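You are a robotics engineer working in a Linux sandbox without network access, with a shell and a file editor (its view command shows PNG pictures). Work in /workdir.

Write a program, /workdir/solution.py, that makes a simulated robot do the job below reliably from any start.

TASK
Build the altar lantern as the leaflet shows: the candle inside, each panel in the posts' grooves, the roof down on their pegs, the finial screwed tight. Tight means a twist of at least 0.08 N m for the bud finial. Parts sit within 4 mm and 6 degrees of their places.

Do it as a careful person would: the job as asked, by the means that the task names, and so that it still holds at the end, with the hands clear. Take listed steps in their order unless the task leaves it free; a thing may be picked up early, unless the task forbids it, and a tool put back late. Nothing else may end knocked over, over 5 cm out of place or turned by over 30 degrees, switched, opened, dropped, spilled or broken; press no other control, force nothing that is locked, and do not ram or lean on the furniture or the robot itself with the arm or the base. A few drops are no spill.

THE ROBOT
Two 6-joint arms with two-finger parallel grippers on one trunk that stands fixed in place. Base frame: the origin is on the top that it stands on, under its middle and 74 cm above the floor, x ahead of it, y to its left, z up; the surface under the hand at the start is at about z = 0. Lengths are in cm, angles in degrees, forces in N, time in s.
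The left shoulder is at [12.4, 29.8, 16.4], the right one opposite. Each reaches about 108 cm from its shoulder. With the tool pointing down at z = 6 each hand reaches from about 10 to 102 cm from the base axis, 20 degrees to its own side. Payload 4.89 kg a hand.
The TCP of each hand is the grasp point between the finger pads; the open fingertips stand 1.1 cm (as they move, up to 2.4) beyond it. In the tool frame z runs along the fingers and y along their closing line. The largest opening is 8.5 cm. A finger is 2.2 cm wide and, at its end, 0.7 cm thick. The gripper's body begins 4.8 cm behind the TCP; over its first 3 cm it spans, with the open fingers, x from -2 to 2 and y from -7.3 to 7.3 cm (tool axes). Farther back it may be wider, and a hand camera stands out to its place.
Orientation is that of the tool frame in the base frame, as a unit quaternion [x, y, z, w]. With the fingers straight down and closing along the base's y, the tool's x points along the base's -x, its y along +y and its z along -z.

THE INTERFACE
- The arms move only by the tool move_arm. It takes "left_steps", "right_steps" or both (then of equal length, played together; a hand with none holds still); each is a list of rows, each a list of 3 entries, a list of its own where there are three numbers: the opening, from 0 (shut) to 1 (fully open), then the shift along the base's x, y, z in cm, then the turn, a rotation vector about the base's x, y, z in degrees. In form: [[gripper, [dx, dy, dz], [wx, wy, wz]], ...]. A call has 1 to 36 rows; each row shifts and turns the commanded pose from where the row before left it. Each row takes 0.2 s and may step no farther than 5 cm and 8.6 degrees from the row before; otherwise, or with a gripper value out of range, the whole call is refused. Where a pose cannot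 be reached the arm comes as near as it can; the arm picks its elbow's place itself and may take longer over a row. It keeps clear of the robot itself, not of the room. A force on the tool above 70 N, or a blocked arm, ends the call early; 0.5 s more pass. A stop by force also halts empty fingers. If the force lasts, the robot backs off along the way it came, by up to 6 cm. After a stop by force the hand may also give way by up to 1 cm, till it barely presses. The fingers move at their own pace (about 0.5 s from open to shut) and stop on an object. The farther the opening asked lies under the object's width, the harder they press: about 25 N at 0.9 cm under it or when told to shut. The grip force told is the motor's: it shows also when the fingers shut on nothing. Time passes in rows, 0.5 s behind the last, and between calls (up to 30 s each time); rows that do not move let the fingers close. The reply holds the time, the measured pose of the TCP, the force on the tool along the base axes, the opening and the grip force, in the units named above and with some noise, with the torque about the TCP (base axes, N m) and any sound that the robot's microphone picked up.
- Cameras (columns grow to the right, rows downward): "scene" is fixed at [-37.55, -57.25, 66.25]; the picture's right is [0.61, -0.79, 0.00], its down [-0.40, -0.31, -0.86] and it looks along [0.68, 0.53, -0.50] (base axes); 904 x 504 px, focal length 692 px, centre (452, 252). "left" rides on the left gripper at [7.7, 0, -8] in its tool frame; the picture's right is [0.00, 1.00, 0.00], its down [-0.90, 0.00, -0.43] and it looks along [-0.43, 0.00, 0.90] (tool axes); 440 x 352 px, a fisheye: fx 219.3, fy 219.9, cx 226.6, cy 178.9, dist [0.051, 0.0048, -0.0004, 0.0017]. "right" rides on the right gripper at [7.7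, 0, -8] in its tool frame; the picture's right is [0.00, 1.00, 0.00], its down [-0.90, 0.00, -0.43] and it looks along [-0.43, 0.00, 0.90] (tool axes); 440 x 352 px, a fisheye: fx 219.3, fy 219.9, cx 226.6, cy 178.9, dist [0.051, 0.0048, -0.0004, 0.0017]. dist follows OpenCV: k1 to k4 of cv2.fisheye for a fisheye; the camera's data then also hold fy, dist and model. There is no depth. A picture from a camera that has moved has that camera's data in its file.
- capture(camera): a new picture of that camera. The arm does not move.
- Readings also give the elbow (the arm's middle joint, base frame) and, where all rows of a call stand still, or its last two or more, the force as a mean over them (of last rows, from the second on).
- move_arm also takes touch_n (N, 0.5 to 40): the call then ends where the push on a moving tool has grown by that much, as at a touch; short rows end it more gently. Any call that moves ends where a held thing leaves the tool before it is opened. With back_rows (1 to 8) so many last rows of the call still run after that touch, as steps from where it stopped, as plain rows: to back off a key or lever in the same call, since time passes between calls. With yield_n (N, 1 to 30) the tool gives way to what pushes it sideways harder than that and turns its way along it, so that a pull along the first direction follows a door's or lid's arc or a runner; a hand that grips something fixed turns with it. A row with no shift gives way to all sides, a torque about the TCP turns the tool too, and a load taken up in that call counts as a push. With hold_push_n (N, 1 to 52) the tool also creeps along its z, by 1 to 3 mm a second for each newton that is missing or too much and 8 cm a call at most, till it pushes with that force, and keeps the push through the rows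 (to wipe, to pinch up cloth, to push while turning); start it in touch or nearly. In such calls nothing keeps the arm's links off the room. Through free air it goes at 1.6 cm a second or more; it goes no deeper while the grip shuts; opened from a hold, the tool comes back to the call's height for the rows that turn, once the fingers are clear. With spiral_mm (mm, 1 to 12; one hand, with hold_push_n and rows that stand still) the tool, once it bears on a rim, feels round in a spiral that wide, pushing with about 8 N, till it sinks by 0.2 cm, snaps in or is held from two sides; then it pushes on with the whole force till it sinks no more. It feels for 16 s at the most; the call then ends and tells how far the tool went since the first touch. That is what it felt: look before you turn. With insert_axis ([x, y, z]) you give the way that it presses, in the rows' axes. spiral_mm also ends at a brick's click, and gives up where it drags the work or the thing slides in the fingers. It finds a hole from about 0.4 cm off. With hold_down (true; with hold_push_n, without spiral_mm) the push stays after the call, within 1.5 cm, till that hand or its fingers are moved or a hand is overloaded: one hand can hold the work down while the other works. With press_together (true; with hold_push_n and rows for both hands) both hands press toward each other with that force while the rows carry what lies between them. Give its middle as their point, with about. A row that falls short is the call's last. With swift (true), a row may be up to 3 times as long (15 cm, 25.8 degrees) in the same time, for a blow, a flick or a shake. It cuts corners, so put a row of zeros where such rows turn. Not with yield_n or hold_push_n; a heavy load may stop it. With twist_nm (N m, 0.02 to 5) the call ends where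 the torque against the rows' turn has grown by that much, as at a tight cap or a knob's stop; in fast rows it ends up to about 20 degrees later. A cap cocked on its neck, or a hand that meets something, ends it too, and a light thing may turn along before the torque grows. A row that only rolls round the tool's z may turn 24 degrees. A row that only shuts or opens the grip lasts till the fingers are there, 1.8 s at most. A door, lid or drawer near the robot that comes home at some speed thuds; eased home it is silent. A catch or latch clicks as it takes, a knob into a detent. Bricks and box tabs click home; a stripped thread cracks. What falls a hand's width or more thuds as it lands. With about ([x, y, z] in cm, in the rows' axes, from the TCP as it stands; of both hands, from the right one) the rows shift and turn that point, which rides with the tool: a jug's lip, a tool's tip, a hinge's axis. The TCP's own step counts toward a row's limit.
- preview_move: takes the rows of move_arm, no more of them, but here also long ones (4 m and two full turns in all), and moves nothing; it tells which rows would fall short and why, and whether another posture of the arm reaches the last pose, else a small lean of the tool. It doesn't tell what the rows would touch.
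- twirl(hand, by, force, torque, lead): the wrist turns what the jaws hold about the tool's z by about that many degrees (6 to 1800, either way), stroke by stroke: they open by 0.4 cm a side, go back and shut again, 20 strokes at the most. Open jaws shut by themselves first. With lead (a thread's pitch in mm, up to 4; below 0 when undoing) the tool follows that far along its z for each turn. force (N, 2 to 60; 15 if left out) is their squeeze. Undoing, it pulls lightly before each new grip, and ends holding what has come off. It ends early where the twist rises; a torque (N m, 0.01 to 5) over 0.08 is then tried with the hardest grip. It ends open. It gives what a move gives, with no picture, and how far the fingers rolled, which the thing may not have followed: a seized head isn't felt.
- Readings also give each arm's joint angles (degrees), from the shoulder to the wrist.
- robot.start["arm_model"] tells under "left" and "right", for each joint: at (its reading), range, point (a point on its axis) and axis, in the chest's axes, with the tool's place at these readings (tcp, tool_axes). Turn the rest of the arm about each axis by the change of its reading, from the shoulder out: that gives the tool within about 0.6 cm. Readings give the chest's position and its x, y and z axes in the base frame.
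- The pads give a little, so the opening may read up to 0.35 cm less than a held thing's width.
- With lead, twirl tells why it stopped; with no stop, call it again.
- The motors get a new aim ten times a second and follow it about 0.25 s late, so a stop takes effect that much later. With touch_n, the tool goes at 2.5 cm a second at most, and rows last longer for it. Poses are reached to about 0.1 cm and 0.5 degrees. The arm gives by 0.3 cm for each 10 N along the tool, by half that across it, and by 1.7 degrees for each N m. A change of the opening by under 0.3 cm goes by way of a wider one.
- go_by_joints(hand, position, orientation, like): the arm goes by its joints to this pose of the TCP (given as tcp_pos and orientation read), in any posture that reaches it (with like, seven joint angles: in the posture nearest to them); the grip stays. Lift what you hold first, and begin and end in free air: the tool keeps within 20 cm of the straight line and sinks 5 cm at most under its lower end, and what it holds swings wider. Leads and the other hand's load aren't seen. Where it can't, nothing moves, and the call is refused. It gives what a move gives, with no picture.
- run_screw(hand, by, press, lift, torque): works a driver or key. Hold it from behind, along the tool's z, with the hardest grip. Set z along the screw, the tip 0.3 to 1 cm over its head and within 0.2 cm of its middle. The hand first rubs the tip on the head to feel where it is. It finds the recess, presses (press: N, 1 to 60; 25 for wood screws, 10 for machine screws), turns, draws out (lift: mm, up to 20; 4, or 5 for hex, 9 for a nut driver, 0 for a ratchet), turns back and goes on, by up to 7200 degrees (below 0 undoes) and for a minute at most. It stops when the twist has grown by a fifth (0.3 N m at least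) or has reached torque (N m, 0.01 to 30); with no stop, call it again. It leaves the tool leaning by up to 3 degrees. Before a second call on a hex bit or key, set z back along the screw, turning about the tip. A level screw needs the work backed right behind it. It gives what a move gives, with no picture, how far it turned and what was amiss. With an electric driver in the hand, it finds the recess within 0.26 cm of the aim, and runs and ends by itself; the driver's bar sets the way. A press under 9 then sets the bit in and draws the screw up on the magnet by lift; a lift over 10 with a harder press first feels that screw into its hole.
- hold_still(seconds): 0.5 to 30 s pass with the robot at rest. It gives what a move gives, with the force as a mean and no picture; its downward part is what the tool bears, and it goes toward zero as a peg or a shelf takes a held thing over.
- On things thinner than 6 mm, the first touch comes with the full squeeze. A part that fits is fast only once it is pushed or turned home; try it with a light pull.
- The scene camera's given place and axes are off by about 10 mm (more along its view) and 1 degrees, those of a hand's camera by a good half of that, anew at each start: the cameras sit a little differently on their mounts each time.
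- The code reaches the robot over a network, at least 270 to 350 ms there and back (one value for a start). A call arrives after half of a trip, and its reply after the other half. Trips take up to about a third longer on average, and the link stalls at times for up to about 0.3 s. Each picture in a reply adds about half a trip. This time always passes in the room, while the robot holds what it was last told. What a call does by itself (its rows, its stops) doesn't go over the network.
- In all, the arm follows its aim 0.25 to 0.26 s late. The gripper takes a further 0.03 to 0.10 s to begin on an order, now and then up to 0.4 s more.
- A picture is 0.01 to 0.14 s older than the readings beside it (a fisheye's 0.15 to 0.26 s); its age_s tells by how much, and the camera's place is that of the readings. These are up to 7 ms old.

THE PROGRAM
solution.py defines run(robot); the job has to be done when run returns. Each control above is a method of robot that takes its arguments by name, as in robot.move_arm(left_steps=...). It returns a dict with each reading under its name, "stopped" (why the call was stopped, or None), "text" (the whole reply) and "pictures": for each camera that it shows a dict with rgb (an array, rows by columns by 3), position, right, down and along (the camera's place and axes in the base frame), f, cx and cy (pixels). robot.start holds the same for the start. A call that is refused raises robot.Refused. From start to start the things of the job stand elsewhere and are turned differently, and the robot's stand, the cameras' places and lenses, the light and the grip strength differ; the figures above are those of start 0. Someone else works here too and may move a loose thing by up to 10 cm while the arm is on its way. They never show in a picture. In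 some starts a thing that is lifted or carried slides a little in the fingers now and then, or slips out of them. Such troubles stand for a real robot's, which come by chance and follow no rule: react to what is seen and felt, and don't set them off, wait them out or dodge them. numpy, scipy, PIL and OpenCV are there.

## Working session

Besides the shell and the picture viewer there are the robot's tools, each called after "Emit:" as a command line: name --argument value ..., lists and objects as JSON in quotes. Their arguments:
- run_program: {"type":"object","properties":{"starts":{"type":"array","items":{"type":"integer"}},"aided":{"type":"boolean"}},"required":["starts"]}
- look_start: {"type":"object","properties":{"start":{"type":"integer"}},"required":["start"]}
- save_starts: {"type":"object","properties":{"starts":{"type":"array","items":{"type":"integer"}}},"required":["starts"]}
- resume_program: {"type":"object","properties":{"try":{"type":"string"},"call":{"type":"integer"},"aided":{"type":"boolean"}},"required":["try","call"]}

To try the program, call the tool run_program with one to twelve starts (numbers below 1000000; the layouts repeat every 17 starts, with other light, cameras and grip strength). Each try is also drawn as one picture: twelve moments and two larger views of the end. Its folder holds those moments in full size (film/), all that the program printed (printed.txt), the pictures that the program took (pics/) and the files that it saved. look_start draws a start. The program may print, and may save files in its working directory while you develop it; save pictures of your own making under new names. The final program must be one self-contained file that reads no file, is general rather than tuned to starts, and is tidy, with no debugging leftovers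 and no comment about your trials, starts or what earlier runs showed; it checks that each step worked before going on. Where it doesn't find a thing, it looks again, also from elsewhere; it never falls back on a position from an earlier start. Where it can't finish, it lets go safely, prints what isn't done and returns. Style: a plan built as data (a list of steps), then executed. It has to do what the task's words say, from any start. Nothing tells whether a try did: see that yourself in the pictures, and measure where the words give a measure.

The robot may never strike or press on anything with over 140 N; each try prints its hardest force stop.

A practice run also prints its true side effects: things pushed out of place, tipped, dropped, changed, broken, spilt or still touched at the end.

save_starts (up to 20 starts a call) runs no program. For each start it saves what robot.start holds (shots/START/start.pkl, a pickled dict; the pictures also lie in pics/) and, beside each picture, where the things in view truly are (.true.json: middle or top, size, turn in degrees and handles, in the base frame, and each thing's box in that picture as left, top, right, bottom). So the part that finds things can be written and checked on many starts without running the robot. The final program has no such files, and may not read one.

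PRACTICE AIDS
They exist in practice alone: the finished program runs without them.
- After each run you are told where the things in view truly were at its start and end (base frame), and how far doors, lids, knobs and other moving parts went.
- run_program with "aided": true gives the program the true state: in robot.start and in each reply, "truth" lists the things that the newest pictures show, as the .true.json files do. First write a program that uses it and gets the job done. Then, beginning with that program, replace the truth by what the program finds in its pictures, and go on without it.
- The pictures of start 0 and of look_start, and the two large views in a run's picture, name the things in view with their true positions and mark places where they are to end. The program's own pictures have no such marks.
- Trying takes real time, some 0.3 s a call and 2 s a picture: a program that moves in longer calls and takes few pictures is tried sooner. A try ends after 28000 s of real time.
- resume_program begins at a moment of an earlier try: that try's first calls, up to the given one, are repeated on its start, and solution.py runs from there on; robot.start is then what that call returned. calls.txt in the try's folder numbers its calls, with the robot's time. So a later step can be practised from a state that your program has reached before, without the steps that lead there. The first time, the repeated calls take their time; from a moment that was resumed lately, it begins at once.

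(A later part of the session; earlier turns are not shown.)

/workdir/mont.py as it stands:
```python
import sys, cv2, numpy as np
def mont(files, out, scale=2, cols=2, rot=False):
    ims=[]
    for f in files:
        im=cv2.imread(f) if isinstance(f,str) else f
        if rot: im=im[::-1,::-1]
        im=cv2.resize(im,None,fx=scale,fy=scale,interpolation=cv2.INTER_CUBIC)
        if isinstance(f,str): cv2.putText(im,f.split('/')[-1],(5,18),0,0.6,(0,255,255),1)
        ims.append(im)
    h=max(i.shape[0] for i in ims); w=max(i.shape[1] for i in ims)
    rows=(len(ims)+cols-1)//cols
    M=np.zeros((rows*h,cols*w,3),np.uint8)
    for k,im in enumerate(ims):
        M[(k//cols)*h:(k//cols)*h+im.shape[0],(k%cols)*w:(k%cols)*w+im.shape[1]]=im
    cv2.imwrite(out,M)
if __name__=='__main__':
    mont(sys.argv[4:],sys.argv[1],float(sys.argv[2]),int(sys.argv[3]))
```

Emit:
run_program --starts '[17,18,19,20,22,23,24,25]' --aided true

```text
start 17: the program ran to its end; ended at 95 s after 44 calls; force stops 0; side effects: none; picture: runs/009_start17/film.png
truly, at the start (base frame, cm): lantern base middle [14.9, -9.1, 2.0], turned -95.0 degrees; battery candle middle [10.8, 10.6, 3.1], turned -156.0 degrees; lantern post middle [17.9, 18.2, 7.0], turned 0.0 degrees; pierced panel middle [32.4, 29.3, 5.4], turned 2.0 degrees; lantern post middle [22.5, 18.2, 7.0], turned 0.0 degrees; pierced panel middle [32.5, 26.3, 5.4], turned 2.0 degrees; lantern post middle [17.9, 13.7, 7.0], turned 0.0 degrees; pierced panel middle [32.7, 23.3, 5.4], turned 2.0 degrees; lantern post middle [22.5, 13.7, 7.0], turned 0.0 degrees; pierced panel middle [32.8, 20.3, 5.4], turned 2.0 degrees; lantern post middle [17.9, 9.2, 7.0], turned 0.0 degrees; pierced panel middle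 [32.9, 17.3, 5.4], turned 2.0 degrees; lantern post middle [22.5, 9.2, 7.0], turned 0.0 degrees; pierced panel middle [33.0, 14.3, 5.4], turned 2.0 degrees; lantern roof middle [27.1, -31.6, 3.2], turned -78.0 degrees; bud finial middle [32.6, -4.1, 2.1], turned 143.0 degrees
truly, at the end (base frame, cm): lantern base middle [14.9, -9.1, 2.0], turned -95.0 degrees; battery candle middle [10.8, 10.6, 3.1], turned -156.0 degrees; lantern post middle [17.9, 18.2, 7.0], turned 0.0 degrees; pierced panel middle [32.4, 29.3, 5.4], turned 2.0 degrees; lantern post middle [22.5, 18.2, 7.0], turned 0.0 degrees; pierced panel middle [32.5, 26.3, 5.4], turned 2.0 degrees; lantern post middle [17.9, 13.7, 7.0], turned 0.0 degrees; pierced panel middle [32.7, 23.3, 5.4], turned 2.0 degrees; lantern post middle [22.5, 13.7, 7.0], turned 0.0 degrees; pierced panel middle [32.8, 20.3, 5.4], turned 2.0 degrees; lantern post middle [17.9, 9.2, 7.0], turned 0.0 degrees; pierced panel middle [32.9, 17.3, 5.4], turned 2.0 degrees; lantern post middle [22.5, 9.2, 7.0], turned 0.0 degrees; pierced panel middle [33.0, 14.3, 5.4], turned 2.0 degrees; lantern roof middle [27.1, -31.6, 3.2], turned -78.0 degrees; bud finial middle [32.6, -4.1, 2.1], turned 143.0 degrees

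start 18: the program ran to its end; ended at 118 s after 54 calls; force stops 0; side effects: none; picture: runs/009_start18/film.png
truly, at the start (base frame, cm): lantern base middle [30.3, -14.9, 2.0], turned -180.0 degrees; battery candle middle [12.6, -24.7, 3.1], turned -28.0 degrees; lantern post middle [7.7, 16.8, 7.0], turned 13.0 degrees; pierced panel middle [31.7, 25.5, 5.4], turned -12.0 degrees; lantern post middle [12.2, 17.9, 7.0], turned 13.0 degrees; pierced panel middle [31.1, 22.5, 5.4], turned -12.0 degrees; lantern post middle [8.8, 12.4, 7.0], turned 13.0 degrees; pierced panel middle [30.4, 19.6, 5.4], turned -12.0 degrees; lantern post middle [13.2, 13.5, 7.0], turned 13.0 degrees; pierced panel middle [29.8, 16.7, 5.4], turned -12.0 degrees; lantern post middle [9.8, 8.1, 7.0], turned 13.0 degrees; pierced panel middle [29.2, 13.7, 5.4], turned -12.0 degrees; lantern post middle [14.3, 9.1, 7.0], turned 13.0 degrees; pierced panel middle [28.6, 10.8, 5.4], turned -12.0 degrees; lantern roof middle [31.0, -34.6, 3.2], turned 90.0 degrees; bud finial middle [26.9, 1.0, 2.1], turned -39.0 degrees
truly, at the end (base frame, cm): lantern base middle [30.3, -14.9, 2.0], turned -180.0 degrees; battery candle middle [12.6, -24.7, 3.1], turned -28.0 degrees; lantern post middle [7.7, 16.8, 7.0], turned 13.0 degrees; pierced panel middle [31.7, 25.5, 5.4], turned -12.0 degrees; lantern post middle [12.2, 17.9, 7.0], turned 13.0 degrees; pierced panel middle [31.1, 22.5, 5.4], turned -12.0 degrees; lantern post middle [8.8, 12.4, 7.0], turned 13.0 degrees; pierced panel middle [30.4, 19.6, 5.4], turned -12.0 degrees; lantern post middle [13.2, 13.5, 7.0], turned 13.0 degrees; pierced panel middle [29.8, 16.7, 5.4], turned -12.0 degrees; lantern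 post middle [9.8, 8.1, 7.0], turned 13.0 degrees; pierced panel middle [29.2, 13.7, 5.4], turned -12.0 degrees; lantern post middle [14.3, 9.1, 7.0], turned 13.0 degrees; pierced panel middle [28.6, 10.8, 5.4], turned -12.0 degrees; lantern roof middle [31.0, -34.6, 3.2], turned 90.0 degrees; bud finial middle [26.9, 1.0, 2.1], turned -39.0 degrees

start 19: the program ran to its end; ended at 116 s after 54 calls; force stops 0; side effects: none; picture: runs/009_start19/film.png
truly, at the start (base frame, cm): lantern base middle [19.9, 5.3, 2.0], turned 147.0 degrees; battery candle middle [14.4, -11.6, 3.1], turned -33.0 degrees; lantern post middle [14.6, 30.4, 7.0], turned -5.0 degrees; pierced panel middle [37.5, 27.0, 5.4], turned 1.0 degrees; lantern post middle [19.1, 30.0, 7.0], turned -5.0 degrees; pierced panel middle [37.5, 24.0, 5.4], turned 1.0 degrees; lantern post middle [14.2, 25.9, 7.0], turned -5.0 degrees; pierced panel middle [37.5, 21.0, 5.4], turned 1.0 degrees; lantern post middle [18.7, 25.5, 7.0], turned -5.0 degrees; pierced panel middle [37.5, 18.0, 5.4], turned 1.0 degrees; lantern post middle [13.7, 21.4, 7.0], turned -6.0 degrees; pierced panel middle [37.6, 15.0, 5.4], turned 1.0 degrees; lantern post middle [18.3, 21.0, 7.0], turned -5.0 degrees; pierced panel middle [37.6, 12.0, 5.4], turned 1.0 degrees; lantern roof middle [30.3, -23.7, 3.2], turned 175.0 degrees; bud finial middle [37.3, -7.8, 2.1], turned -20.0 degrees
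truly, at the end (base frame, cm): lantern base middle [19.9, 5.3, 2.0], turned 147.0 degrees; battery candle middle [14.4, -11.6, 3.1], turned -33.0 degrees; lantern post middle [14.6, 30.4, 7.0], turned -5.0 degrees; pierced panel middle [37.5, 27.0, 5.4], turned 1.0 degrees; lantern post middle [19.1, 30.0, 7.0], turned -5.0 degrees; pierced panel middle [37.5, 24.0, 5.4], turned 1.0 degrees; lantern post middle [14.2, 25.9, 7.0], turned -5.0 degrees; pierced panel middle [37.5, 21.0, 5.4], turned 1.0 degrees; lantern post middle [18.7, 25.5, 7.0], turned -5.0 degrees; pierced panel middle [37.5, 18.0, 5.4], turned 1.0 degrees; lantern post middle [13.7, 21.4, 7.0], turned -6.0 degrees; pierced panel middle [37.6, 15.0, 5.4], turned 1.0 degrees; lantern post middle [18.3, 21.0, 7.0], turned -5.0 degrees; pierced panel middle [37.6, 12.0, 5.4], turned 1.0 degrees; lantern roof middle [30.3, -23.7, 3.2], turned 175.0 degrees; bud finial middle [37.3, -7.8, 2.1], turned -20.0 degrees

start 20: the program ran to its end; ended at 119 s after 54 calls; force stops 0; side effects: none; picture: runs/009_start20/film.png
truly, at the start (base frame, cm): lantern base middle [37.2, 2.0, 2.0], turned -92.0 degrees; battery candle middle [21.3, 5.9, 3.1], turned -15.0 degrees; lantern post middle [13.9, 24.2, 7.0], turned 16.0 degrees; pierced panel middle [29.6, 29.4, 5.4], turned 23.0 degrees; lantern post middle [18.4, 25.5, 7.0], turned 16.0 degrees; pierced panel middle [30.8, 26.6, 5.4], turned 23.0 degrees; lantern post middle [15.2, 19.9, 7.0], turned 16.0 degrees; pierced panel middle [32.0, 23.8, 5.4], turned 23.0 degrees; lantern post middle [19.6, 21.2, 7.0], turned 16.0 degrees; pierced panel middle [33.2, 21.1, 5.4], turned 23.0 degrees; lantern post middle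 [16.5, 15.5, 7.0], turned 16.0 degrees; pierced panel middle [34.4, 18.3, 5.4], turned 23.0 degrees; lantern post middle [20.9, 16.8, 7.0], turned 16.0 degrees; pierced panel middle [35.6, 15.6, 5.4], turned 23.0 degrees; lantern roof middle [34.9, -30.3, 3.2], turned -154.0 degrees; bud finial middle [20.4, -10.7, 2.1], turned 87.0 degrees
truly, at the end (base frame, cm): lantern base middle [37.2, 2.0, 2.0], turned -92.0 degrees; battery candle middle [21.3, 5.9, 3.1], turned -15.0 degrees; lantern post middle [13.9, 24.2, 7.0], turned 16.0 degrees; pierced panel middle [29.6, 29.4, 5.4], turned 23.0 degrees; lantern post middle [18.4, 25.5, 7.0], turned 16.0 degrees; pierced panel middle [30.8, 26.6, 5.4], turned 23.0 degrees; lantern post middle [15.2, 19.9, 7.0], turned 16.0 degrees; pierced panel middle [32.0, 23.8, 5.4], turned 23.0 degrees; lantern post middle [19.6, 21.2, 7.0], turned 16.0 degrees; pierced panel middle [33.2, 21.1, 5.4], turned 23.0 degrees; lantern post middle [16.5, 15.5, 7.0], turned 16.0 degrees; pierced panel middle [34.4, 18.3, 5.4], turned 23.0 degrees; lantern post middle [20.9, 16.8, 7.0], turned 16.0 degrees; pierced panel middle [35.6, 15.6, 5.4], turned 23.0 degrees; lantern roof middle [34.9, -30.3, 3.2], turned -154.0 degrees; bud finial middle [20.4, -10.7, 2.1], turned 87.0 degrees

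start 22: the program ran to its end; ended at 103 s after 48 calls; force stops 0; side effects: none; picture: runs/009_start22/film.png
truly, at the start (base frame, cm): lantern base middle [23.0, 8.7, 2.0], turned -179.0 degrees; lantern post middle [23.5, 35.0, 7.0], turned 0.0 degrees; pierced panel middle [38.4, 29.2, 5.4], turned 0.0 degrees; lantern post middle [28.1, 35.0, 7.0], turned 0.0 degrees; pierced panel middle [38.4, 26.2, 5.4], turned 0.0 degrees; lantern post middle [23.5, 30.5, 7.0], turned 0.0 degrees; pierced panel middle [38.4, 23.2, 5.4], turned 0.0 degrees; lantern post middle [28.1, 30.5, 7.0], turned 0.0 degrees; pierced panel middle [38.4, 20.2, 5.4], turned 0.0 degrees; lantern post middle [23.5, 26.0, 7.0], turned 0.0 degrees; pierced panel middle [38.4, 17.2, 5.4], turned 0.0 degrees; lantern post middle [28.1, 26.0, 7.0], turned 0.0 degrees; pierced panel middle [38.4, 14.2, 5.4], turned 0.0 degrees; lantern roof middle [30.2, -16.0, 3.2], turned -36.0 degrees; bud finial middle [29.1, -32.7, 2.1], turned 146.0 degrees; lantern leaflet middle [55.3, 2.4, 13.3], turned -94.0 degrees
truly, at the end (base frame, cm): lantern base middle [23.0, 8.7, 2.0], turned -179.0 degrees; battery candle middle [5.6, -22.2, 3.1], turned -159.0 degrees; lantern post middle [23.5, 35.0, 7.0], turned 0.0 degrees; pierced panel middle [38.4, 29.2, 5.4], turned 0.0 degrees; lantern post middle [28.1, 35.0, 7.0], turned 0.0 degrees; pierced panel middle [38.4, 26.2, 5.4], turned 0.0 degrees; lantern post middle [23.5, 30.5, 7.0], turned 0.0 degrees; pierced panel middle [38.4, 23.2, 5.4], turned 0.0 degrees; lantern post middle [28.1, 30.5, 7.0], turned 0.0 degrees; pierced panel middle [38.4, 20.2, 5.4], turned 0.0 degrees; lantern post middle [23.5,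 26.0, 7.0], turned 0.0 degrees; pierced panel middle [38.4, 17.2, 5.4], turned 0.0 degrees; lantern post middle [28.1, 26.0, 7.0], turned 0.0 degrees; pierced panel middle [38.4, 14.2, 5.4], turned 0.0 degrees; lantern roof middle [30.2, -16.0, 3.2], turned -36.0 degrees; bud finial middle [29.1, -32.7, 2.1], turned 146.0 degrees

start 23: the program ran to its end; ended at 115 s after 52 calls; force stops 0; side effects: none; picture: runs/009_start23/film.png
truly, at the start (base frame, cm): lantern base middle [19.9, -6.9, 2.0], turned -177.0 degrees; battery candle middle [19.7, -36.9, 3.1], turned 171.0 degrees; lantern post middle [18.7, 23.8, 7.0], turned -6.0 degrees; pierced panel middle [33.4, 26.7, 5.4], turned -7.0 degrees; lantern post middle [23.3, 23.3, 7.0], turned -6.0 degrees; pierced panel middle [33.0, 23.8, 5.4], turned -7.0 degrees; lantern post middle [18.2, 19.3, 7.0], turned -6.0 degrees; pierced panel middle [32.7, 20.8, 5.4], turned -7.0 degrees; lantern post middle [22.8, 18.8, 7.0], turned -6.0 degrees; pierced panel middle [32.3, 17.8, 5.4], turned -7.0 degrees; lantern post middle [17.7, 14.8, 7.0], turned -6.0 degrees; pierced panel middle [32.0, 14.8, 5.4], turned -7.0 degrees; lantern post middle [22.3, 14.3, 7.0], turned -6.0 degrees; pierced panel middle [31.6, 11.8, 5.4], turned -7.0 degrees; lantern roof middle [32.5, -29.1, 3.2], turned -85.0 degrees; bud finial middle [4.8, -20.0, 2.1], turned -156.0 degrees
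truly, at the end (base frame, cm): lantern base middle [19.9, -6.9, 2.0], turned -177.0 degrees; battery candle middle [19.7, -36.9, 3.1], turned 171.0 degrees; lantern post middle [18.7, 23.8, 7.0], turned -6.0 degrees; pierced panel middle [33.4, 26.7, 5.4], turned -7.0 degrees; lantern post middle [23.3, 23.3, 7.0], turned -6.0 degrees; pierced panel middle [33.0, 23.8, 5.4], turned -7.0 degrees; lantern post middle [18.2, 19.3, 7.0], turned -6.0 degrees; pierced panel middle [32.7, 20.8, 5.4], turned -7.0 degrees; lantern post middle [22.8, 18.8, 7.0], turned -6.0 degrees; pierced panel middle [32.3, 17.8, 5.4], turned -7.0 degrees; lantern post middle [17.7, 14.8, 7.0], turned -6.0 degrees; pierced panel middle [32.0, 14.8, 5.4], turned -7.0 degrees; lantern post middle [22.3, 14.3, 7.0], turned -6.0 degrees; pierced panel middle [31.6, 11.8, 5.4], turned -7.0 degrees; lantern roof middle [32.5, -29.1, 3.2], turned -85.0 degrees; bud finial middle [4.8, -20.0, 2.1], turned -156.0 degrees

start 24: the program ran to its end; ended at 116 s after 54 calls; force stops 0; side effects: none; picture: runs/009_start24/film.png
truly, at the start (base frame, cm): lantern base middle [28.0, -2.4, 2.0], turned -90.0 degrees; battery candle middle [14.7, -5.3, 3.1], turned -162.0 degrees; lantern post middle [18.4, 20.1, 7.0], turned 12.0 degrees; pierced panel middle [35.4, 25.1, 5.4], turned -6.0 degrees; lantern post middle [22.9, 21.0, 7.0], turned 12.0 degrees; pierced panel middle [35.1, 22.1, 5.4], turned -6.0 degrees; lantern post middle [19.3, 15.7, 7.0], turned 12.0 degrees; pierced panel middle [34.8, 19.1, 5.4], turned -6.0 degrees; lantern post middle [23.8, 16.6, 7.0], turned 12.0 degrees; pierced panel middle [34.5, 16.1, 5.4], turned -6.0 degrees; lantern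 post middle [20.2, 11.2, 7.0], turned 12.0 degrees; pierced panel middle [34.2, 13.1, 5.4], turned -6.0 degrees; lantern post middle [24.7, 12.2, 7.0], turned 12.0 degrees; pierced panel middle [33.9, 10.2, 5.4], turned -6.0 degrees; lantern roof middle [31.9, -31.6, 3.2], turned -73.0 degrees; bud finial middle [16.1, -20.5, 2.1], turned -35.0 degrees
truly, at the end (base frame, cm): lantern base middle [28.0, -2.4, 2.0], turned -90.0 degrees; battery candle middle [14.7, -5.3, 3.1], turned -162.0 degrees; lantern post middle [18.4, 20.1, 7.0], turned 12.0 degrees; pierced panel middle [35.4, 25.1, 5.4], turned -6.0 degrees; lantern post middle [22.9, 21.0, 7.0], turned 12.0 degrees; pierced panel middle [35.1, 22.1, 5.4], turned -6.0 degrees; lantern post middle [19.3, 15.7, 7.0], turned 12.0 degrees; pierced panel middle [34.8, 19.1, 5.4], turned -6.0 degrees; lantern post middle [23.8, 16.6, 7.0], turned 12.0 degrees; pierced panel middle [34.5, 16.1, 5.4], turned -6.0 degrees; lantern post middle [20.2, 11.2, 7.0], turned 12.0 degrees; pierced panel middle [34.2, 13.1, 5.4], turned -6.0 degrees; lantern post middle [24.7, 12.2, 7.0], turned 12.0 degrees; pierced panel middle [33.9, 10.2, 5.4], turned -6.0 degrees; lantern roof middle [31.9, -31.6, 3.2], turned -73.0 degrees; bud finial middle [16.1, -20.5, 2.1], turned -35.0 degrees

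start 25: the program ran to its end; ended at 116 s after 52 calls; force stops 0; side effects: none; picture: runs/009_start25/film.png
truly, at the start (base frame, cm): lantern base middle [29.1, 1.2, 2.0], turned -166.0 degrees; battery candle middle [29.2, -39.0, 3.1], turned -85.0 degrees; lantern post middle [26.3, 28.1, 7.0], turned -36.0 degrees; pierced panel middle [39.9, 29.9, 5.4], turned 21.0 degrees; lantern post middle [30.0, 25.4, 7.0], turned -36.0 degrees; pierced panel middle [41.0, 27.1, 5.4], turned 21.0 degrees; lantern post middle [23.7, 24.5, 7.0], turned -36.0 degrees; pierced panel middle [42.0, 24.3, 5.4], turned 21.0 degrees; lantern post middle [27.4, 21.8, 7.0], turned -36.0 degrees; pierced panel middle [43.1, 21.5, 5.4], turned 21.0 degrees; lantern post middle [21.0, 20.8, 7.0], turned -36.0 degrees; pierced panel middle [44.2, 18.7, 5.4], turned 21.0 degrees; lantern post middle [24.8, 18.1, 7.0], turned -36.0 degrees; pierced panel middle [45.3, 15.9, 5.4], turned 21.0 degrees; lantern roof middle [32.0, -21.2, 3.2], turned -104.0 degrees; bud finial middle [11.9, -29.0, 2.1], turned -20.0 degrees
truly, at the end (base frame, cm): lantern base middle [29.1, 1.2, 2.0], turned -166.0 degrees; battery candle middle [29.2, -39.0, 3.1], turned -85.0 degrees; lantern post middle [26.3, 28.1, 7.0], turned -36.0 degrees; pierced panel middle [39.9, 29.9, 5.4], turned 21.0 degrees; lantern post middle [30.0, 25.4, 7.0], turned -36.0 degrees; pierced panel middle [41.0, 27.1, 5.4], turned 21.0 degrees; lantern post middle [23.7, 24.5, 7.0], turned -36.0 degrees; pierced panel middle [42.0, 24.3, 5.4], turned 21.0 degrees; lantern post middle [27.4, 21.8, 7.0], turned -36.0 degrees; pierced panel middle [43.1, 21.5, 5.4], turned 21.0 degrees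; lantern post middle [21.0, 20.8, 7.0], turned -36.0 degrees; pierced panel middle [44.2, 18.7, 5.4], turned 21.0 degrees; lantern post middle [24.8, 18.1, 7.0], turned -36.0 degrees; pierced panel middle [45.3, 15.9, 5.4], turned 21.0 degrees; lantern roof middle [32.0, -21.2, 3.2], turned -104.0 degrees; bud finial middle [11.9, -29.0, 2.1], turned -20.0 degrees
```

Emit:
run_program --starts '[26,27,28,29,30,31,32,33]' --aided true

```text
start 26: the program ran to its end; ended at 118 s after 52 calls; force stops 0; side effects: none; picture: runs/010_start26/film.png
truly, at the start (base frame, cm): lantern base middle [39.0, -0.4, 2.0], turned 28.0 degrees; battery candle middle [16.8, -33.5, 3.1], turned 93.0 degrees; lantern post middle [18.3, 17.8, 7.0], turned -36.0 degrees; pierced panel middle [42.2, 31.9, 5.4], turned -4.0 degrees; lantern post middle [22.1, 15.1, 7.0], turned -36.0 degrees; pierced panel middle [41.9, 28.9, 5.4], turned -4.0 degrees; lantern post middle [15.7, 14.1, 7.0], turned -36.0 degrees; pierced panel middle [41.7, 25.9, 5.4], turned -4.0 degrees; lantern post middle [19.4, 11.4, 7.0], turned -36.0 degrees; pierced panel middle [41.5, 22.9, 5.4], turned -4.0 degrees; lantern post middle [13.1, 10.5, 7.0], turned -36.0 degrees; pierced panel middle [41.3, 20.0, 5.4], turned -4.0 degrees; lantern post middle [16.8, 7.8, 7.0], turned -36.0 degrees; pierced panel middle [41.1, 17.0, 5.4], turned -4.0 degrees; lantern roof middle [37.8, -30.3, 3.2], turned -67.0 degrees; bud finial middle [15.9, -26.6, 2.1], turned -127.0 degrees
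truly, at the end (base frame, cm): lantern base middle [39.0, -0.4, 2.0], turned 28.0 degrees; battery candle middle [16.8, -33.5, 3.1], turned 93.0 degrees; lantern post middle [18.3, 17.8, 7.0], turned -36.0 degrees; pierced panel middle [42.2, 31.9, 5.4], turned -4.0 degrees; lantern post middle [22.1, 15.1, 7.0], turned -36.0 degrees; pierced panel middle [41.9, 28.9, 5.4], turned -4.0 degrees; lantern post middle [15.7, 14.1, 7.0], turned -36.0 degrees; pierced panel middle [41.7, 25.9, 5.4], turned -4.0 degrees; lantern post middle [19.4, 11.4, 7.0], turned -36.0 degrees; pierced panel middle [41.5, 22.9, 5.4], turned -4.0 degrees; lantern post middle [13.1, 10.5, 7.0], turned -36.0 degrees; pierced panel middle [41.3, 20.0, 5.4], turned -4.0 degrees; lantern post middle [16.8, 7.8, 7.0], turned -36.0 degrees; pierced panel middle [41.1, 17.0, 5.4], turned -4.0 degrees; lantern roof middle [37.8, -30.3, 3.2], turned -67.0 degrees; bud finial middle [15.9, -26.6, 2.1], turned -127.0 degrees

start 27: the program crashed; ended at 64 s after 31 calls; force stops 0; side effects: none; picture: runs/010_start27/film.png
truly, at the start (base frame, cm): lantern base middle [37.6, -2.6, 2.0], turned -72.0 degrees; battery candle middle [23.0, -4.1, 3.1], turned 59.0 degrees; lantern post middle [12.4, 16.9, 7.0], turned 17.0 degrees; pierced panel middle [39.1, 28.2, 5.4], turned -26.0 degrees; lantern post middle [16.8, 18.2, 7.0], turned 17.0 degrees; pierced panel middle [37.8, 25.5, 5.4], turned -26.0 degrees; lantern post middle [13.7, 12.6, 7.0], turned 17.0 degrees; pierced panel middle [36.4, 22.9, 5.4], turned -26.0 degrees; lantern post middle [18.1, 13.9, 7.0], turned 17.0 degrees; pierced panel middle [35.1, 20.2, 5.4], turned -26.0 degrees; lantern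 post middle [15.0, 8.3, 7.0], turned 17.0 degrees; pierced panel middle [33.7, 17.5, 5.4], turned -26.0 degrees; lantern post middle [19.4, 9.6, 7.0], turned 17.0 degrees; pierced panel middle [32.4, 14.8, 5.4], turned -26.0 degrees; lantern roof middle [34.6, -31.2, 3.2], turned -146.0 degrees; bud finial middle [16.2, -28.5, 2.1], turned 110.0 degrees
truly, at the end (base frame, cm): lantern base middle [37.6, -2.6, 2.0], turned -72.0 degrees; battery candle middle [23.0, -4.1, 3.1], turned 59.0 degrees; lantern post middle [12.4, 16.9, 7.0], turned 17.0 degrees; pierced panel middle [39.1, 28.2, 5.4], turned -26.0 degrees; lantern post middle [16.8, 18.2, 7.0], turned 17.0 degrees; pierced panel middle [37.8, 25.5, 5.4], turned -26.0 degrees; lantern post middle [13.7, 12.6, 7.0], turned 17.0 degrees; pierced panel middle [36.4, 22.9, 5.4], turned -26.0 degrees; lantern post middle [18.1, 13.9, 7.0], turned 17.0 degrees; pierced panel middle [35.1, 20.2, 5.4], turned -26.0 degrees; lantern post middle [15.0, 8.3, 7.0], turned 17.0 degrees; pierced panel middle [33.7, 17.5, 5.4], turned -26.0 degrees; lantern post middle [19.4, 9.6, 7.0], turned 17.0 degrees; pierced panel middle [32.4, 14.8, 5.4], turned -26.0 degrees; lantern roof middle [34.6, -31.2, 3.2], turned -146.0 degrees; bud finial middle [16.2, -28.5, 2.1], turned 110.0 degrees
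Traceback (most recent call last):
  File "solution.py", line 309, in run
    try: run2(robot)
         ~~~~^^^^^^^
  File "solution.py", line 356, in run2
    if look(R, mid(n, z), d, yaw, n): break
       ~~~~^^^^^^^^^^^^^^^^^^^^^^^^^
  File "solution.py", line 349, in look
    if travel(a, [*p, yaw, 0]): snap(a, tag); return True
       ~~~~~~^^^^^^^^^^^^^^^^^
  File "solution.py", line 336, in travel
    a.follow(poses, rest=2); return True
    ~~~~~~~~^^^^^^^^^^^^^^^
  File "solution.py", line 290, in follow
    raise Trouble(f'the {self.side} arm fell short of its aim')
<run_path>.Trouble: the right arm fell short of its aim

start 28: the program ran to its end; ended at 117 s after 54 calls; force stops 0; side effects: none; picture: runs/010_start28/film.png
truly, at the start (base frame, cm): lantern base middle [24.6, -3.2, 2.0], turned 48.0 degrees; battery candle middle [9.1, 3.9, 3.1], turned -84.0 degrees; lantern post middle [18.6, 21.4, 7.0], turned 1.0 degrees; pierced panel middle [31.4, 30.7, 5.4], turned 8.0 degrees; lantern post middle [23.2, 21.5, 7.0], turned 1.0 degrees; pierced panel middle [31.8, 27.7, 5.4], turned 8.0 degrees; lantern post middle [18.7, 16.9, 7.0], turned 1.0 degrees; pierced panel middle [32.3, 24.8, 5.4], turned 8.0 degrees; lantern post middle [23.3, 17.0, 7.0], turned 1.0 degrees; pierced panel middle [32.7, 21.8, 5.4], turned 8.0 degrees; lantern post middle [18.9, 12.4, 7.0], turned 1.0 degrees; pierced panel middle [33.1, 18.8, 5.4], turned 8.0 degrees; lantern post middle [23.5, 12.5, 7.0], turned 1.0 degrees; pierced panel middle [33.5, 15.9, 5.4], turned 8.0 degrees; lantern roof middle [23.1, -29.1, 3.2], turned 0.0 degrees; bud finial middle [8.3, -14.1, 2.1], turned 52.0 degrees
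truly, at the end (base frame, cm): lantern base middle [24.6, -3.2, 2.0], turned 48.0 degrees; battery candle middle [9.1, 3.9, 3.1], turned -84.0 degrees; lantern post middle [18.6, 21.4, 7.0], turned 1.0 degrees; pierced panel middle [31.4, 30.7, 5.4], turned 8.0 degrees; lantern post middle [23.2, 21.5, 7.0], turned 1.0 degrees; pierced panel middle [31.8, 27.7, 5.4], turned 8.0 degrees; lantern post middle [18.7, 16.9, 7.0], turned 1.0 degrees; pierced panel middle [32.3, 24.8, 5.4], turned 8.0 degrees; lantern post middle [23.3, 17.0, 7.0], turned 1.0 degrees; pierced panel middle [32.7, 21.8, 5.4], turned 8.0 degrees; lantern post middle [18.9, 12.4, 7.0], turned 1.0 degrees; pierced panel middle [33.1, 18.8, 5.4], turned 8.0 degrees; lantern post middle [23.5, 12.5, 7.0], turned 1.0 degrees; pierced panel middle [33.5, 15.9, 5.4], turned 8.0 degrees; lantern roof middle [23.1, -29.1, 3.2], turned 0.0 degrees; bud finial middle [8.3, -14.1, 2.1], turned 52.0 degrees

start 29: the program ran to its end; ended at 114 s after 52 calls; force stops 0; side effects: none; picture: runs/010_start29/film.png
truly, at the start (base frame, cm): lantern base middle [24.5, -3.1, 2.0], turned 159.0 degrees; battery candle middle [18.4, -26.0, 3.1], turned -108.0 degrees; lantern post middle [25.3, 25.3, 7.0], turned -18.0 degrees; pierced panel middle [38.6, 26.5, 5.4], turned -3.0 degrees; lantern post middle [29.7, 23.9, 7.0], turned -18.0 degrees; pierced panel middle [38.5, 23.5, 5.4], turned -3.0 degrees; lantern post middle [23.9, 21.0, 7.0], turned -18.0 degrees; pierced panel middle [38.4, 20.6, 5.4], turned -3.0 degrees; lantern post middle [28.2, 19.6, 7.0], turned -18.0 degrees; pierced panel middle [38.2, 17.6, 5.4], turned -3.0 degrees; lantern post middle [22.5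, 16.7, 7.0], turned -18.0 degrees; pierced panel middle [38.1, 14.6, 5.4], turned -3.0 degrees; lantern post middle [26.8, 15.3, 7.0], turned -18.0 degrees; pierced panel middle [37.9, 11.6, 5.4], turned -3.0 degrees; lantern roof middle [40.0, -29.3, 3.2], turned 102.0 degrees; bud finial middle [17.2, -32.8, 2.1], turned -119.0 degrees
truly, at the end (base frame, cm): lantern base middle [24.5, -3.1, 2.0], turned 159.0 degrees; battery candle middle [18.4, -26.0, 3.1], turned -108.0 degrees; lantern post middle [25.3, 25.3, 7.0], turned -18.0 degrees; pierced panel middle [38.6, 26.5, 5.4], turned -3.0 degrees; lantern post middle [29.7, 23.9, 7.0], turned -18.0 degrees; pierced panel middle [38.5, 23.5, 5.4], turned -3.0 degrees; lantern post middle [23.9, 21.0, 7.0], turned -18.0 degrees; pierced panel middle [38.4, 20.6, 5.4], turned -3.0 degrees; lantern post middle [28.2, 19.6, 7.0], turned -18.0 degrees; pierced panel middle [38.2, 17.6, 5.4], turned -3.0 degrees; lantern post middle [22.5, 16.7, 7.0], turned -18.0 degrees; pierced panel middle [38.1, 14.6, 5.4], turned -3.0 degrees; lantern post middle [26.8, 15.3, 7.0], turned -18.0 degrees; pierced panel middle [37.9, 11.6, 5.4], turned -3.0 degrees; lantern roof middle [40.0, -29.3, 3.2], turned 102.0 degrees; bud finial middle [17.2, -32.8, 2.1], turned -119.0 degrees

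start 30: the program ran to its end; ended at 125 s after 54 calls; force stops 0; side effects: none; picture: runs/010_start30/film.png
truly, at the start (base frame, cm): lantern base middle [13.8, 14.8, 2.0], turned -105.0 degrees; battery candle middle [46.8, 13.8, 3.1], turned 22.0 degrees; lantern post middle [27.6, 47.2, 7.0], turned -15.0 degrees; pierced panel middle [43.3, 45.9, 5.4], turned -1.0 degrees; lantern post middle [32.0, 46.0, 7.0], turned -15.0 degrees; pierced panel middle [43.3, 42.9, 5.4], turned -1.0 degrees; lantern post middle [26.4, 42.8, 7.0], turned -15.0 degrees; pierced panel middle [43.2, 39.9, 5.4], turned -1.0 degrees; lantern post middle [30.9, 41.6, 7.0], turned -15.0 degrees; pierced panel middle [43.1, 36.9, 5.4], turned -1.0 degrees; lantern post middle [25.3, 38.5, 7.0], turned -15.0 degrees; pierced panel middle [43.1, 33.9, 5.4], turned -1.0 degrees; lantern post middle [29.7, 37.3, 7.0], turned -15.0 degrees; pierced panel middle [43.0, 30.9, 5.4], turned -1.0 degrees; lantern roof middle [38.7, -3.2, 3.2], turned 24.0 degrees; bud finial middle [25.1, -19.2, 2.1], turned 60.0 degrees
truly, at the end (base frame, cm): lantern base middle [13.8, 14.8, 2.0], turned -105.0 degrees; battery candle middle [46.8, 13.8, 3.1], turned 22.0 degrees; lantern post middle [27.6, 47.2, 7.0], turned -15.0 degrees; pierced panel middle [43.3, 45.9, 5.4], turned -1.0 degrees; lantern post middle [32.0, 46.0, 7.0], turned -15.0 degrees; pierced panel middle [43.3, 42.9, 5.4], turned -1.0 degrees; lantern post middle [26.4, 42.8, 7.0], turned -15.0 degrees; pierced panel middle [43.2, 39.9, 5.4], turned -1.0 degrees; lantern post middle [30.9, 41.6, 7.0], turned -15.0 degrees; pierced panel middle [43.1, 36.9, 5.4], turned -1.0 degrees; lantern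 post middle [25.3, 38.5, 7.0], turned -15.0 degrees; pierced panel middle [43.1, 33.9, 5.4], turned -1.0 degrees; lantern post middle [29.7, 37.3, 7.0], turned -15.0 degrees; pierced panel middle [43.0, 30.9, 5.4], turned -1.0 degrees; lantern roof middle [38.7, -3.2, 3.2], turned 24.0 degrees; bud finial middle [25.1, -19.2, 2.1], turned 60.0 degrees

start 31: the program crashed; ended at 64 s after 31 calls; force stops 0; side effects: none; picture: runs/010_start31/film.png
truly, at the start (base frame, cm): lantern base middle [23.6, -9.9, 2.0], turned 11.0 degrees; battery candle middle [37.0, -44.7, 3.1], turned -30.0 degrees; lantern post middle [22.5, 24.1, 7.0], turned -21.0 degrees; pierced panel middle [39.0, 23.8, 5.4], turned -1.0 degrees; lantern post middle [26.8, 22.4, 7.0], turned -21.0 degrees; pierced panel middle [39.0, 20.8, 5.4], turned -1.0 degrees; lantern post middle [20.8, 19.9, 7.0], turned -21.0 degrees; pierced panel middle [38.9, 17.8, 5.4], turned -1.0 degrees; lantern post middle [25.1, 18.2, 7.0], turned -21.0 degrees; pierced panel middle [38.9, 14.8, 5.4], turned -1.0 degrees; lantern post middle [19.2, 15.7, 7.0], turned -21.0 degrees; pierced panel middle [38.9, 11.8, 5.4], turned -1.0 degrees; lantern post middle [23.5, 14.0, 7.0], turned -21.0 degrees; pierced panel middle [38.8, 8.8, 5.4], turned -1.0 degrees; lantern roof middle [31.5, -30.5, 3.2], turned -90.0 degrees; bud finial middle [11.5, -25.6, 2.1], turned 42.0 degrees
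truly, at the end (base frame, cm): lantern base middle [23.6, -9.9, 2.0], turned 11.0 degrees; battery candle middle [37.0, -44.7, 3.1], turned -30.0 degrees; lantern post middle [22.5, 24.1, 7.0], turned -21.0 degrees; pierced panel middle [39.0, 23.8, 5.4], turned -1.0 degrees; lantern post middle [26.8, 22.4, 7.0], turned -21.0 degrees; pierced panel middle [39.0, 20.8, 5.4], turned -1.0 degrees; lantern post middle [20.8, 19.9, 7.0], turned -21.0 degrees; pierced panel middle [38.9, 17.8, 5.4], turned -1.0 degrees; lantern post middle [25.1, 18.2, 7.0], turned -21.0 degrees; pierced panel middle [38.9, 14.8, 5.4], turned -1.0 degrees; lantern post middle [19.2, 15.7, 7.0], turned -21.0 degrees; pierced panel middle [38.9, 11.8, 5.4], turned -1.0 degrees; lantern post middle [23.5, 14.0, 7.0], turned -21.0 degrees; pierced panel middle [38.8, 8.8, 5.4], turned -1.0 degrees; lantern roof middle [31.5, -30.5, 3.2], turned -90.0 degrees; bud finial middle [11.5, -25.6, 2.1], turned 42.0 degrees
Traceback (most recent call last):
  File "solution.py", line 309, in run
    try: run2(robot)
         ~~~~^^^^^^^
  File "solution.py", line 356, in run2
    if look(R, mid(n, z), d, yaw, n): break
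       ~~~~^^^^^^^^^^^^^^^^^^^^^^^^^
  File "solution.py", line 349, in look
    if travel(a, [*p, yaw, 0]): snap(a, tag); return True
       ~~~~~~^^^^^^^^^^^^^^^^^
  File "solution.py", line 336, in travel
    a.follow(poses, rest=2); return True
    ~~~~~~~~^^^^^^^^^^^^^^^
  File "solution.py", line 290, in follow
    raise Trouble(f'the {self.side} arm fell short of its aim')
<run_path>.Trouble: the right arm fell short of its aim

start 32: the program ran to its end; ended at 111 s after 52 calls; force stops 0; side effects: none; picture: runs/010_start32/film.png
truly, at the start (base frame, cm): lantern base middle [8.2, -17.8, 2.0], turned 120.0 degrees; battery candle middle [33.0, -10.7, 3.1], turned 168.0 degrees; lantern post middle [10.7, 12.9, 7.0], turned 27.0 degrees; pierced panel middle [34.1, 15.2, 5.4], turned -8.0 degrees; lantern post middle [14.8, 15.0, 7.0], turned 27.0 degrees; pierced panel middle [33.6, 12.2, 5.4], turned -8.0 degrees; lantern post middle [12.8, 8.9, 7.0], turned 27.0 degrees; pierced panel middle [33.2, 9.3, 5.4], turned -8.0 degrees; lantern post middle [16.9, 11.0, 7.0], turned 27.0 degrees; pierced panel middle [32.7, 6.3, 5.4], turned -8.0 degrees; lantern post middle [14.8, 4.9, 7.0], turned 27.0 degrees; pierced panel middle [32.3, 3.3, 5.4], turned -8.0 degrees; lantern post middle [18.9, 7.0, 7.0], turned 27.0 degrees; pierced panel middle [31.9, 0.4, 5.4], turned -8.0 degrees; lantern roof middle [30.7, -27.6, 3.2], turned -5.0 degrees; bud finial middle [21.0, -42.5, 2.1], turned 76.0 degrees
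truly, at the end (base frame, cm): lantern base middle [8.2, -17.8, 2.0], turned 120.0 degrees; battery candle middle [33.0, -10.7, 3.1], turned 168.0 degrees; lantern post middle [10.7, 12.9, 7.0], turned 27.0 degrees; pierced panel middle [34.1, 15.2, 5.4], turned -8.0 degrees; lantern post middle [14.8, 15.0, 7.0], turned 27.0 degrees; pierced panel middle [33.6, 12.2, 5.4], turned -8.0 degrees; lantern post middle [12.8, 8.9, 7.0], turned 27.0 degrees; pierced panel middle [33.2, 9.3, 5.4], turned -8.0 degrees; lantern post middle [16.9, 11.0, 7.0], turned 27.0 degrees; pierced panel middle [32.7, 6.3, 5.4], turned -8.0 degrees; lantern post middle [14.8, 4.9, 7.0], turned 27.0 degrees; pierced panel middle [32.3, 3.3, 5.4], turned -8.0 degrees; lantern post middle [18.9, 7.0, 7.0], turned 27.0 degrees; pierced panel middle [31.9, 0.4, 5.4], turned -8.0 degrees; lantern roof middle [30.7, -27.6, 3.2], turned -5.0 degrees; bud finial middle [21.0, -42.5, 2.1], turned 76.0 degrees

start 33: the program ran to its end; ended at 107 s after 50 calls; force stops 0; side effects: none; picture: runs/010_start33/film.png
truly, at the start (base frame, cm): lantern base middle [35.1, 8.2, 2.0], turned 102.0 degrees; battery candle middle [20.9, -24.6, 3.1], turned 76.0 degrees; lantern post middle [12.6, 23.8, 7.0], turned 1.0 degrees; pierced panel middle [41.2, 44.8, 5.4], turned -3.0 degrees; lantern post middle [17.2, 23.9, 7.0], turned 2.0 degrees; pierced panel middle [41.0, 41.8, 5.4], turned -3.0 degrees; lantern post middle [12.7, 19.3, 7.0], turned 1.0 degrees; pierced panel middle [40.9, 38.8, 5.4], turned -3.0 degrees; lantern post middle [17.3, 19.4, 7.0], turned 1.0 degrees; pierced panel middle [40.7, 35.8, 5.4], turned -3.0 degrees; lantern post middle [12.8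, 14.8, 7.0], turned 1.0 degrees; pierced panel middle [40.6, 32.8, 5.4], turned -3.0 degrees; lantern post middle [17.4, 14.9, 7.0], turned 1.0 degrees; pierced panel middle [40.5, 29.8, 5.4], turned -3.0 degrees; lantern roof middle [37.5, -16.1, 3.2], turned -120.0 degrees; bud finial middle [8.4, -4.7, 2.1], turned -91.0 degrees
truly, at the end (base frame, cm): lantern base middle [35.1, 8.2, 2.0], turned 102.0 degrees; battery candle middle [20.9, -24.6, 3.1], turned 76.0 degrees; lantern post middle [12.6, 23.8, 7.0], turned 1.0 degrees; pierced panel middle [41.2, 44.8, 5.4], turned -3.0 degrees; lantern post middle [17.2, 23.9, 7.0], turned 2.0 degrees; pierced panel middle [41.0, 41.8, 5.4], turned -3.0 degrees; lantern post middle [12.7, 19.3, 7.0], turned 1.0 degrees; pierced panel middle [40.9, 38.8, 5.4], turned -3.0 degrees; lantern post middle [17.3, 19.4, 7.0], turned 1.0 degrees; pierced panel middle [40.7, 35.8, 5.4], turned -3.0 degrees; lantern post middle [12.8, 14.8, 7.0], turned 1.0 degrees; pierced panel middle [40.6, 32.8, 5.4], turned -3.0 degrees; lantern post middle [17.4, 14.9, 7.0], turned 1.0 degrees; pierced panel middle [40.5, 29.8, 5.4], turned -3.0 degrees; lantern roof middle [37.5, -16.1, 3.2], turned -120.0 degrees; bud finial middle [8.4, -4.7, 2.1], turned -91.0 degrees
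```

```bash
cd /workdir; for d in runs/009* runs/010*; do echo $d $(grep -c travel $d/log.txt) ; grep travel $d/log.txt | awk '$NF<1.0' | cut -c1-120; done
```

```text
runs/009_start17 22
travel right [-15.83 -21.21  52.   110.     0.  ] room -2.6
travel left [12.27 -9.1  16.86  0.    0.  ] room -6.4
travel left [ 14.9   -3.88  22.28 -90.     0.  ] room -5.9
travel left [  17.49   -8.64   16.86 -170.      0.  ] room -6.9
travel left [ 14.9  -11.73  16.86  90.     0.  ] room -6.4
travel left [16.28 13.7  24.37  0.    0.  ] room -3.4
travel left [20.2   9.78 24.37 90.    0.  ] room -1.0
runs/009_start18 20
runs/009_start19 21
travel left [ 16.43  29.62  24.37 -90.     0.  ] room 0.2
runs/009_start20 20
runs/009_start22 20
travel right [ 25.59   8.24  16.86 170.     0.  ] room -1.8
travel left [  25.59    9.16   16.86 -170.      0.  ] room -0.8
runs/009_start23 23
travel right [ 15.78 -36.9   19.37   0.     0.  ] room -100.0
travel right [ 18.36 -40.59  19.37  70.     0.  ] room -100.0
travel right [ 18.36 -33.21  19.37 -70.     0.  ] room -100.0
travel right [ 22.71 -39.42  19.37 140.     0.  ] room -100.0
runs/009_start24 20
runs/009_start25 23
travel right [  7.98 -29.    18.37   0.     0.  ] room -100.0
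travel right [ 10.56 -32.69  18.37  70.     0.  ] room -100.0
travel right [ 10.56 -25.31  18.37 -70.     0.  ] room -0.3
travel right [ 14.91 -31.52  18.37 140.     0.  ] room -100.0
runs/010_start26 23
travel right [ 12.88 -33.5   19.37   0.     0.  ] room -100.0
travel right [ 15.46 -37.19  19.37  70.     0.  ] room -100.0
travel right [ 15.46 -29.81  19.37 -70.     0.  ] room -100.0
travel right [ 19.81 -36.02  19.37 140.     0.  ] room -100.0
runs/010_start27 11
travel right [ 12.28 -28.5   18.37   0.     0.  ] room -100.0
travel right [ 14.86 -32.19  18.37  70.     0.  ] room -100.0
runs/010_start28 21
travel right [ 5.18  3.9  19.37  0.    0.  ] room -1.0
travel right [ 7.76  0.21 19.37 70.    0.  ] room 0.7
travel right [-15.83 -21.21  52.   110.     0.  ] room 0.8
runs/010_start29 23
travel right [ 13.28 -32.8   18.37   0.     0.  ] room -100.0
travel right [ 15.86 -36.49  18.37  70.     0.  ] room -100.0
travel right [ 15.86 -29.11  18.37 -70.     0.  ] room -1.8
travel right [ 20.21 -35.32  18.37 140.     0.  ] room -100.0
runs/010_start30 21
travel left [24.73 42.23 24.37  0.    0.  ] room -1.3
runs/010_start31 9
travel right [  7.58 -25.6   18.37   0.     0.  ] room 0.6
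runs/010_start32 23
travel right [ 17.08 -42.5   18.37   0.     0.  ] room -100.0
travel right [ 19.66 -46.19  18.37  70.     0.  ] room -100.0
travel right [ 19.66 -38.81  18.37 -70.     0.  ] room -100.0
travel right [ 24.01 -45.02  18.37 140.     0.  ] room -3.6
runs/010_start33 23
travel right [ 4.48 -4.7  18.37  0.    0.  ] room -0.1
travel left [36.89 37.3  22.37  0.    0.  ] room -1.9
travel left [ 40.82  41.22  22.37 -90.     0.  ] room -2.0
travel left [40.82 33.38 22.37 90.    0.  ] room -0.9
travel left [  44.21   39.26   22.37 -150.      0.  ] room -1.9
```

```bash
cd /workdir; tail -n 4 runs/010_start27/log.txt | cut -c1-700; echo; tail -n 4 runs/010_start31/log.txt | cut -c1-700; echo; grep -h "\['" runs/009*/log.txt runs/010*/log.txt | cut -c1-500 | head -20; python3 - <<'E'
import pickle
S=pickle.load(open('/workdir/shots/4/start.pkl','rb'))
print(S['arm_model']['right'])
E
```

```text
travel right [ 12.28 -28.5   18.37   0.     0.  ] room -100.0
travel right [ 14.86 -32.19  18.37  70.     0.  ] room -100.0
travel right [ 14.86 -24.81  18.37 -70.     0.  ] room 2.5
   [64] r 12r  pose=[ 16.94 -25.95  18.72 -60.    -0.17] miss=[ 20.82 -11.37   3.5 ] F=[0.1 0.4 1.2] w=8.54 g=0.1  ["right hand out of reach, approached as far as the arm can: row 9 (row 9: the arm would meet the robot's body; short by 0.7 cm and 3.0 degrees)"]

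travel right [ 27.15 -30.5   20.27   0.     0.  ] room 6.5
   [62] r 14r  pose=[ 27.18 -30.37  20.23   0.11   0.11] miss=[ 0.34  1.3  -0.42] F=[0.  0.2 0.5] w=8.52 g=0.1  
travel right [  7.58 -25.6   18.37   0.     0.  ] room 0.6
   [64] r 8r  pose=[ 12.36 -26.65  18.9    0.11   0.34] miss=[ 47.84 -10.5    5.3 ] F=[-0.9  0.   0.2] w=8.52 g=0.1  ["right hand out of reach, approached as far as the arm can: row 5 (row 5: the arm would meet the robot's body; short by 1.6 cm and 0.0 degrees)"]

   [1] l 1r  pose=[48.31 37.83 37.88  0.    0.23] miss=[ 0.   1.8 -1.2] F=[ 0.2  0.5 -1.1] w=8.54 g=0.0  ['head pan, tilt: [-4.3, 63.0]']
   [3] l 5r  pose=[ 49.85  37.97  41.99 -17.61  -0.23] miss=[-0.54 -0.33 -0.1 ] F=[-0.5  0.3  0. ] w=8.54 g=0.0  ['head pan, tilt: [-4.3, 63.0]']
   [6] l 11r  pose=[ 49.94  37.92  42.04 -82.46  -0.16] miss=[ 0.36 -0.83  0.4 ] F=[-0.6  0.   0. ] w=8.54 g=0.0  ['head pan, tilt: [-4.3, 63.0]']
   [10] l 11r  pose=[  50.     37.93   42.03 -142.44    0.04] miss=[ 0.96 -0.73  0.3 ] F=[-0.1 -0.7 -0.4] w=8.54 g=0.0  ['head pan, tilt: [-4.3, 63.0]']
   [11] r 1r  pose=[38.94  0.55 37.91  0.    0.11] miss=[ 1.5  0.  -0.9] F=[0.  0.2 0.6] w=8.55 g=0.0  ['head pan, tilt: [-4.3, 63.0]']
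   [15] r 12r  pose=[30.85 -5.73 41.95 67.82  0.1 ] miss=[-0.37 -1.2  -0.5 ] F=[ 0.8 -0.6  0. ] w=8.55 g=0.0  ['head pan, tilt: [-4.3, 63.0]']
   [18] r 11r  pose=[ 30.83  -5.68  42.15 132.97   0.11] miss=[-0.57 -0.7   1.5 ] F=[-1.3 -0.6  0.2] w=8.55 g=0.0  ['head pan, tilt: [-4.3, 63.0]']
   [22] r 10r  pose=[  30.81   -5.63   42.05 -167.26    0.13] miss=[-0.77 -0.2   0.5 ] F=[-0.6 -0.4  0.5] w=8.55 g=0.0  ['head pan, tilt: [-4.3, 63.0]']
   [29] l 29r  pose=[ -15.73   21.35   51.95 -110.2     0.03] miss=[ 0.96  1.39 -0.5 ] F=[0.  0.1 0.7] w=8.54 g=0.1  ['head pan, tilt: [-4.3, 63.0]']
   [35] r 28r  pose=[ 16.27 -24.88  37.14   0.11   0.11] miss=[0.96 1.2  0.11] F=[-0.9  1.2  0.9] w=8.55 g=0.0  ['head pan, tilt: [-4.3, 63.0]']
   [38] r 9r  pose=[16.3  -0.37 36.99  0.23  0.11] miss=[ 1.26 -3.7  -1.39] F=[ 0.4  0.2 -0.9] w=8.55 g=0.0  ['head pan, tilt: [-4.3, 63.0]']
   [41] r 8r  pose=[21.96 -2.94 16.89  0.23  0.11] miss=[-0.08  2.6   0.28] F=[ 0.5 -0.9  0.2] w=8.55 g=0.0  ['head pan, tilt: [-4.3, 63.0]']
   [45] r 14r  pose=[24.64 -8.52 22.33 90.08  0.  ] miss=[ 0.4  -1.05  0.52] F=[-0.1  0.   1. ] w=8.55 g=0.1  ['head pan, tilt: [-4.3, 63.0]']
   [49] r 13r  pose=[ 27.19  -3.64  16.96 169.9    0.11] miss=[-0.02  0.17  0.98] F=[-0.2  0.4 -0.7] w=8.55 g=0.1  ['head pan, tilt: [-4.3, 63.0]']
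   [58] r 36r  pose=[ 24.63  -0.56  17.03 -90.16  -0.16] miss=[0.3  0.08 1.68] F=[ 0.1 -0.3 -0.2] w=8.55 g=0.0  ['head pan, tilt: [-4.3, 63.0]']
   [59] r 1r  pose=[ 24.64  -0.56  17.03 -90.16  -0.16] miss=[0.4  0.08 1.68] F=[-0.5  0.   0.7] w=8.55 g=0.0  ['head pan, tilt: [-4.3, 63.0]']
   [63] r 15r  pose=[ 19.06 -29.26  20.23  -0.     0.11] miss=[ 3.14 -1.6  -0.42] F=[ 0.3  0.4 -0.7] w=8.55 g=0.0  ['head pan, tilt: [-4.3, 63.0]']
   [66] r 8r  pose=[  3.96 -14.    18.59  -0.     0.11] miss=[-4.16  1.    2.2 ] F=[0.  0.3 0.2] w=8.55 g=0.1  ['head pan, tilt: [-4.3, 63.0]']
   [70] r 14r  pose=[ 7.99  0.3  19.14 69.89 -0.03] miss=[ 2.32  0.87 -2.3 ] F=[-0.5 -0.7 -0.4] w=8.55 g=0.0  ['head pan, tilt: [-4.3, 63.0]']
   [75] r 17r  pose=[-15.91 -21.23  52.05 109.79  -0.07] miss=[-0.84 -0.19  0.5 ] F=[ 1.1 -0.2  0.3] w=8.55 g=0.0  ['head pan, tilt: [-4.3, 63.0]']
{'at': [20.85, 11.91, 0.0, 77.47, 89.41, 90.01, 20.85], 'range': [[-170.0, 170.0], [-95.0, 112.0], [0.0, 0.0], [2.0, 164.0], [-66.0, 273.0], [-170.0, 170.0], [-175.0, 175.0]], 'point': [[6.0, -42.0, 0.0], [1.09, -29.1, 0.0], [1.09, -29.1, 0.0], [13.94, -38.22, 41.59], [50.57, -24.27, 42.01], [46.05, -12.4, 42.01], [55.4, -8.84, 32.02]], 'axis': [[0.0, 0.0, 1.0], [-0.356, 0.9345, 0.0], [0.0, 0.0, 0.0], [-0.356, 0.9345, 0.0], [0.356, -0.9345, 0.0], [-0.9345, -0.356, -0.0006], [0.0006, 0.0001, -1.0]], 'slides': [False, False, False, False, False, False, False], 'tcp': [55.41, -8.84, 17.82], 'tool_axes': [[-1.0, -0.0001, -0.0006], [-0.0001, 1.0, 0.0001], [0.0006, 0.0001, -1.0]]}
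```

```bash
cd /workdir && cat > data.py <<'E'
import pickle, glob, re, numpy as np
RUNS = {int(re.search(r'start(\d+)', d).group(1)): d for d in sorted(glob.glob('/workdir/runs/008_*') + glob.glob('/workdir/runs/009_*') + glob.glob('/workdir/runs/010_*'))}
def load(s): return pickle.load(open(RUNS[s] + '/explore.pkl', 'rb'))
def truths(O):
    T = {}
    for o in O:
        t = {}
        for x in o['truth']: t.setdefault(x['name'], []).append(x)
        for n, l in t.items():
            if len(l) >= len(T.get(n, [])): T[n] = l
    return T
E
python3 -c "
from data import *
from mont import mont
import cv2
ims=[]
for s in sorted(RUNS):
    O=load(s); o=[o for o in O if o['tag']=='mid'][1]
    im=o['pic']['rgb'][:,:,::-1].copy(); cv2.putText(im,str(s),(5,20),0,0.7,(0,255,255),2); ims.append(im)
mont(ims[:9],'view/a.png',1.3,3);mont(ims[9:],'view/b.png',1.3,3)
print(set(n for s in RUNS for n in truths(load(s))))
"
```

```text
{'lantern post', 'bud finial', 'lantern roof', 'battery candle', 'lantern base', 'pierced panel'}
```

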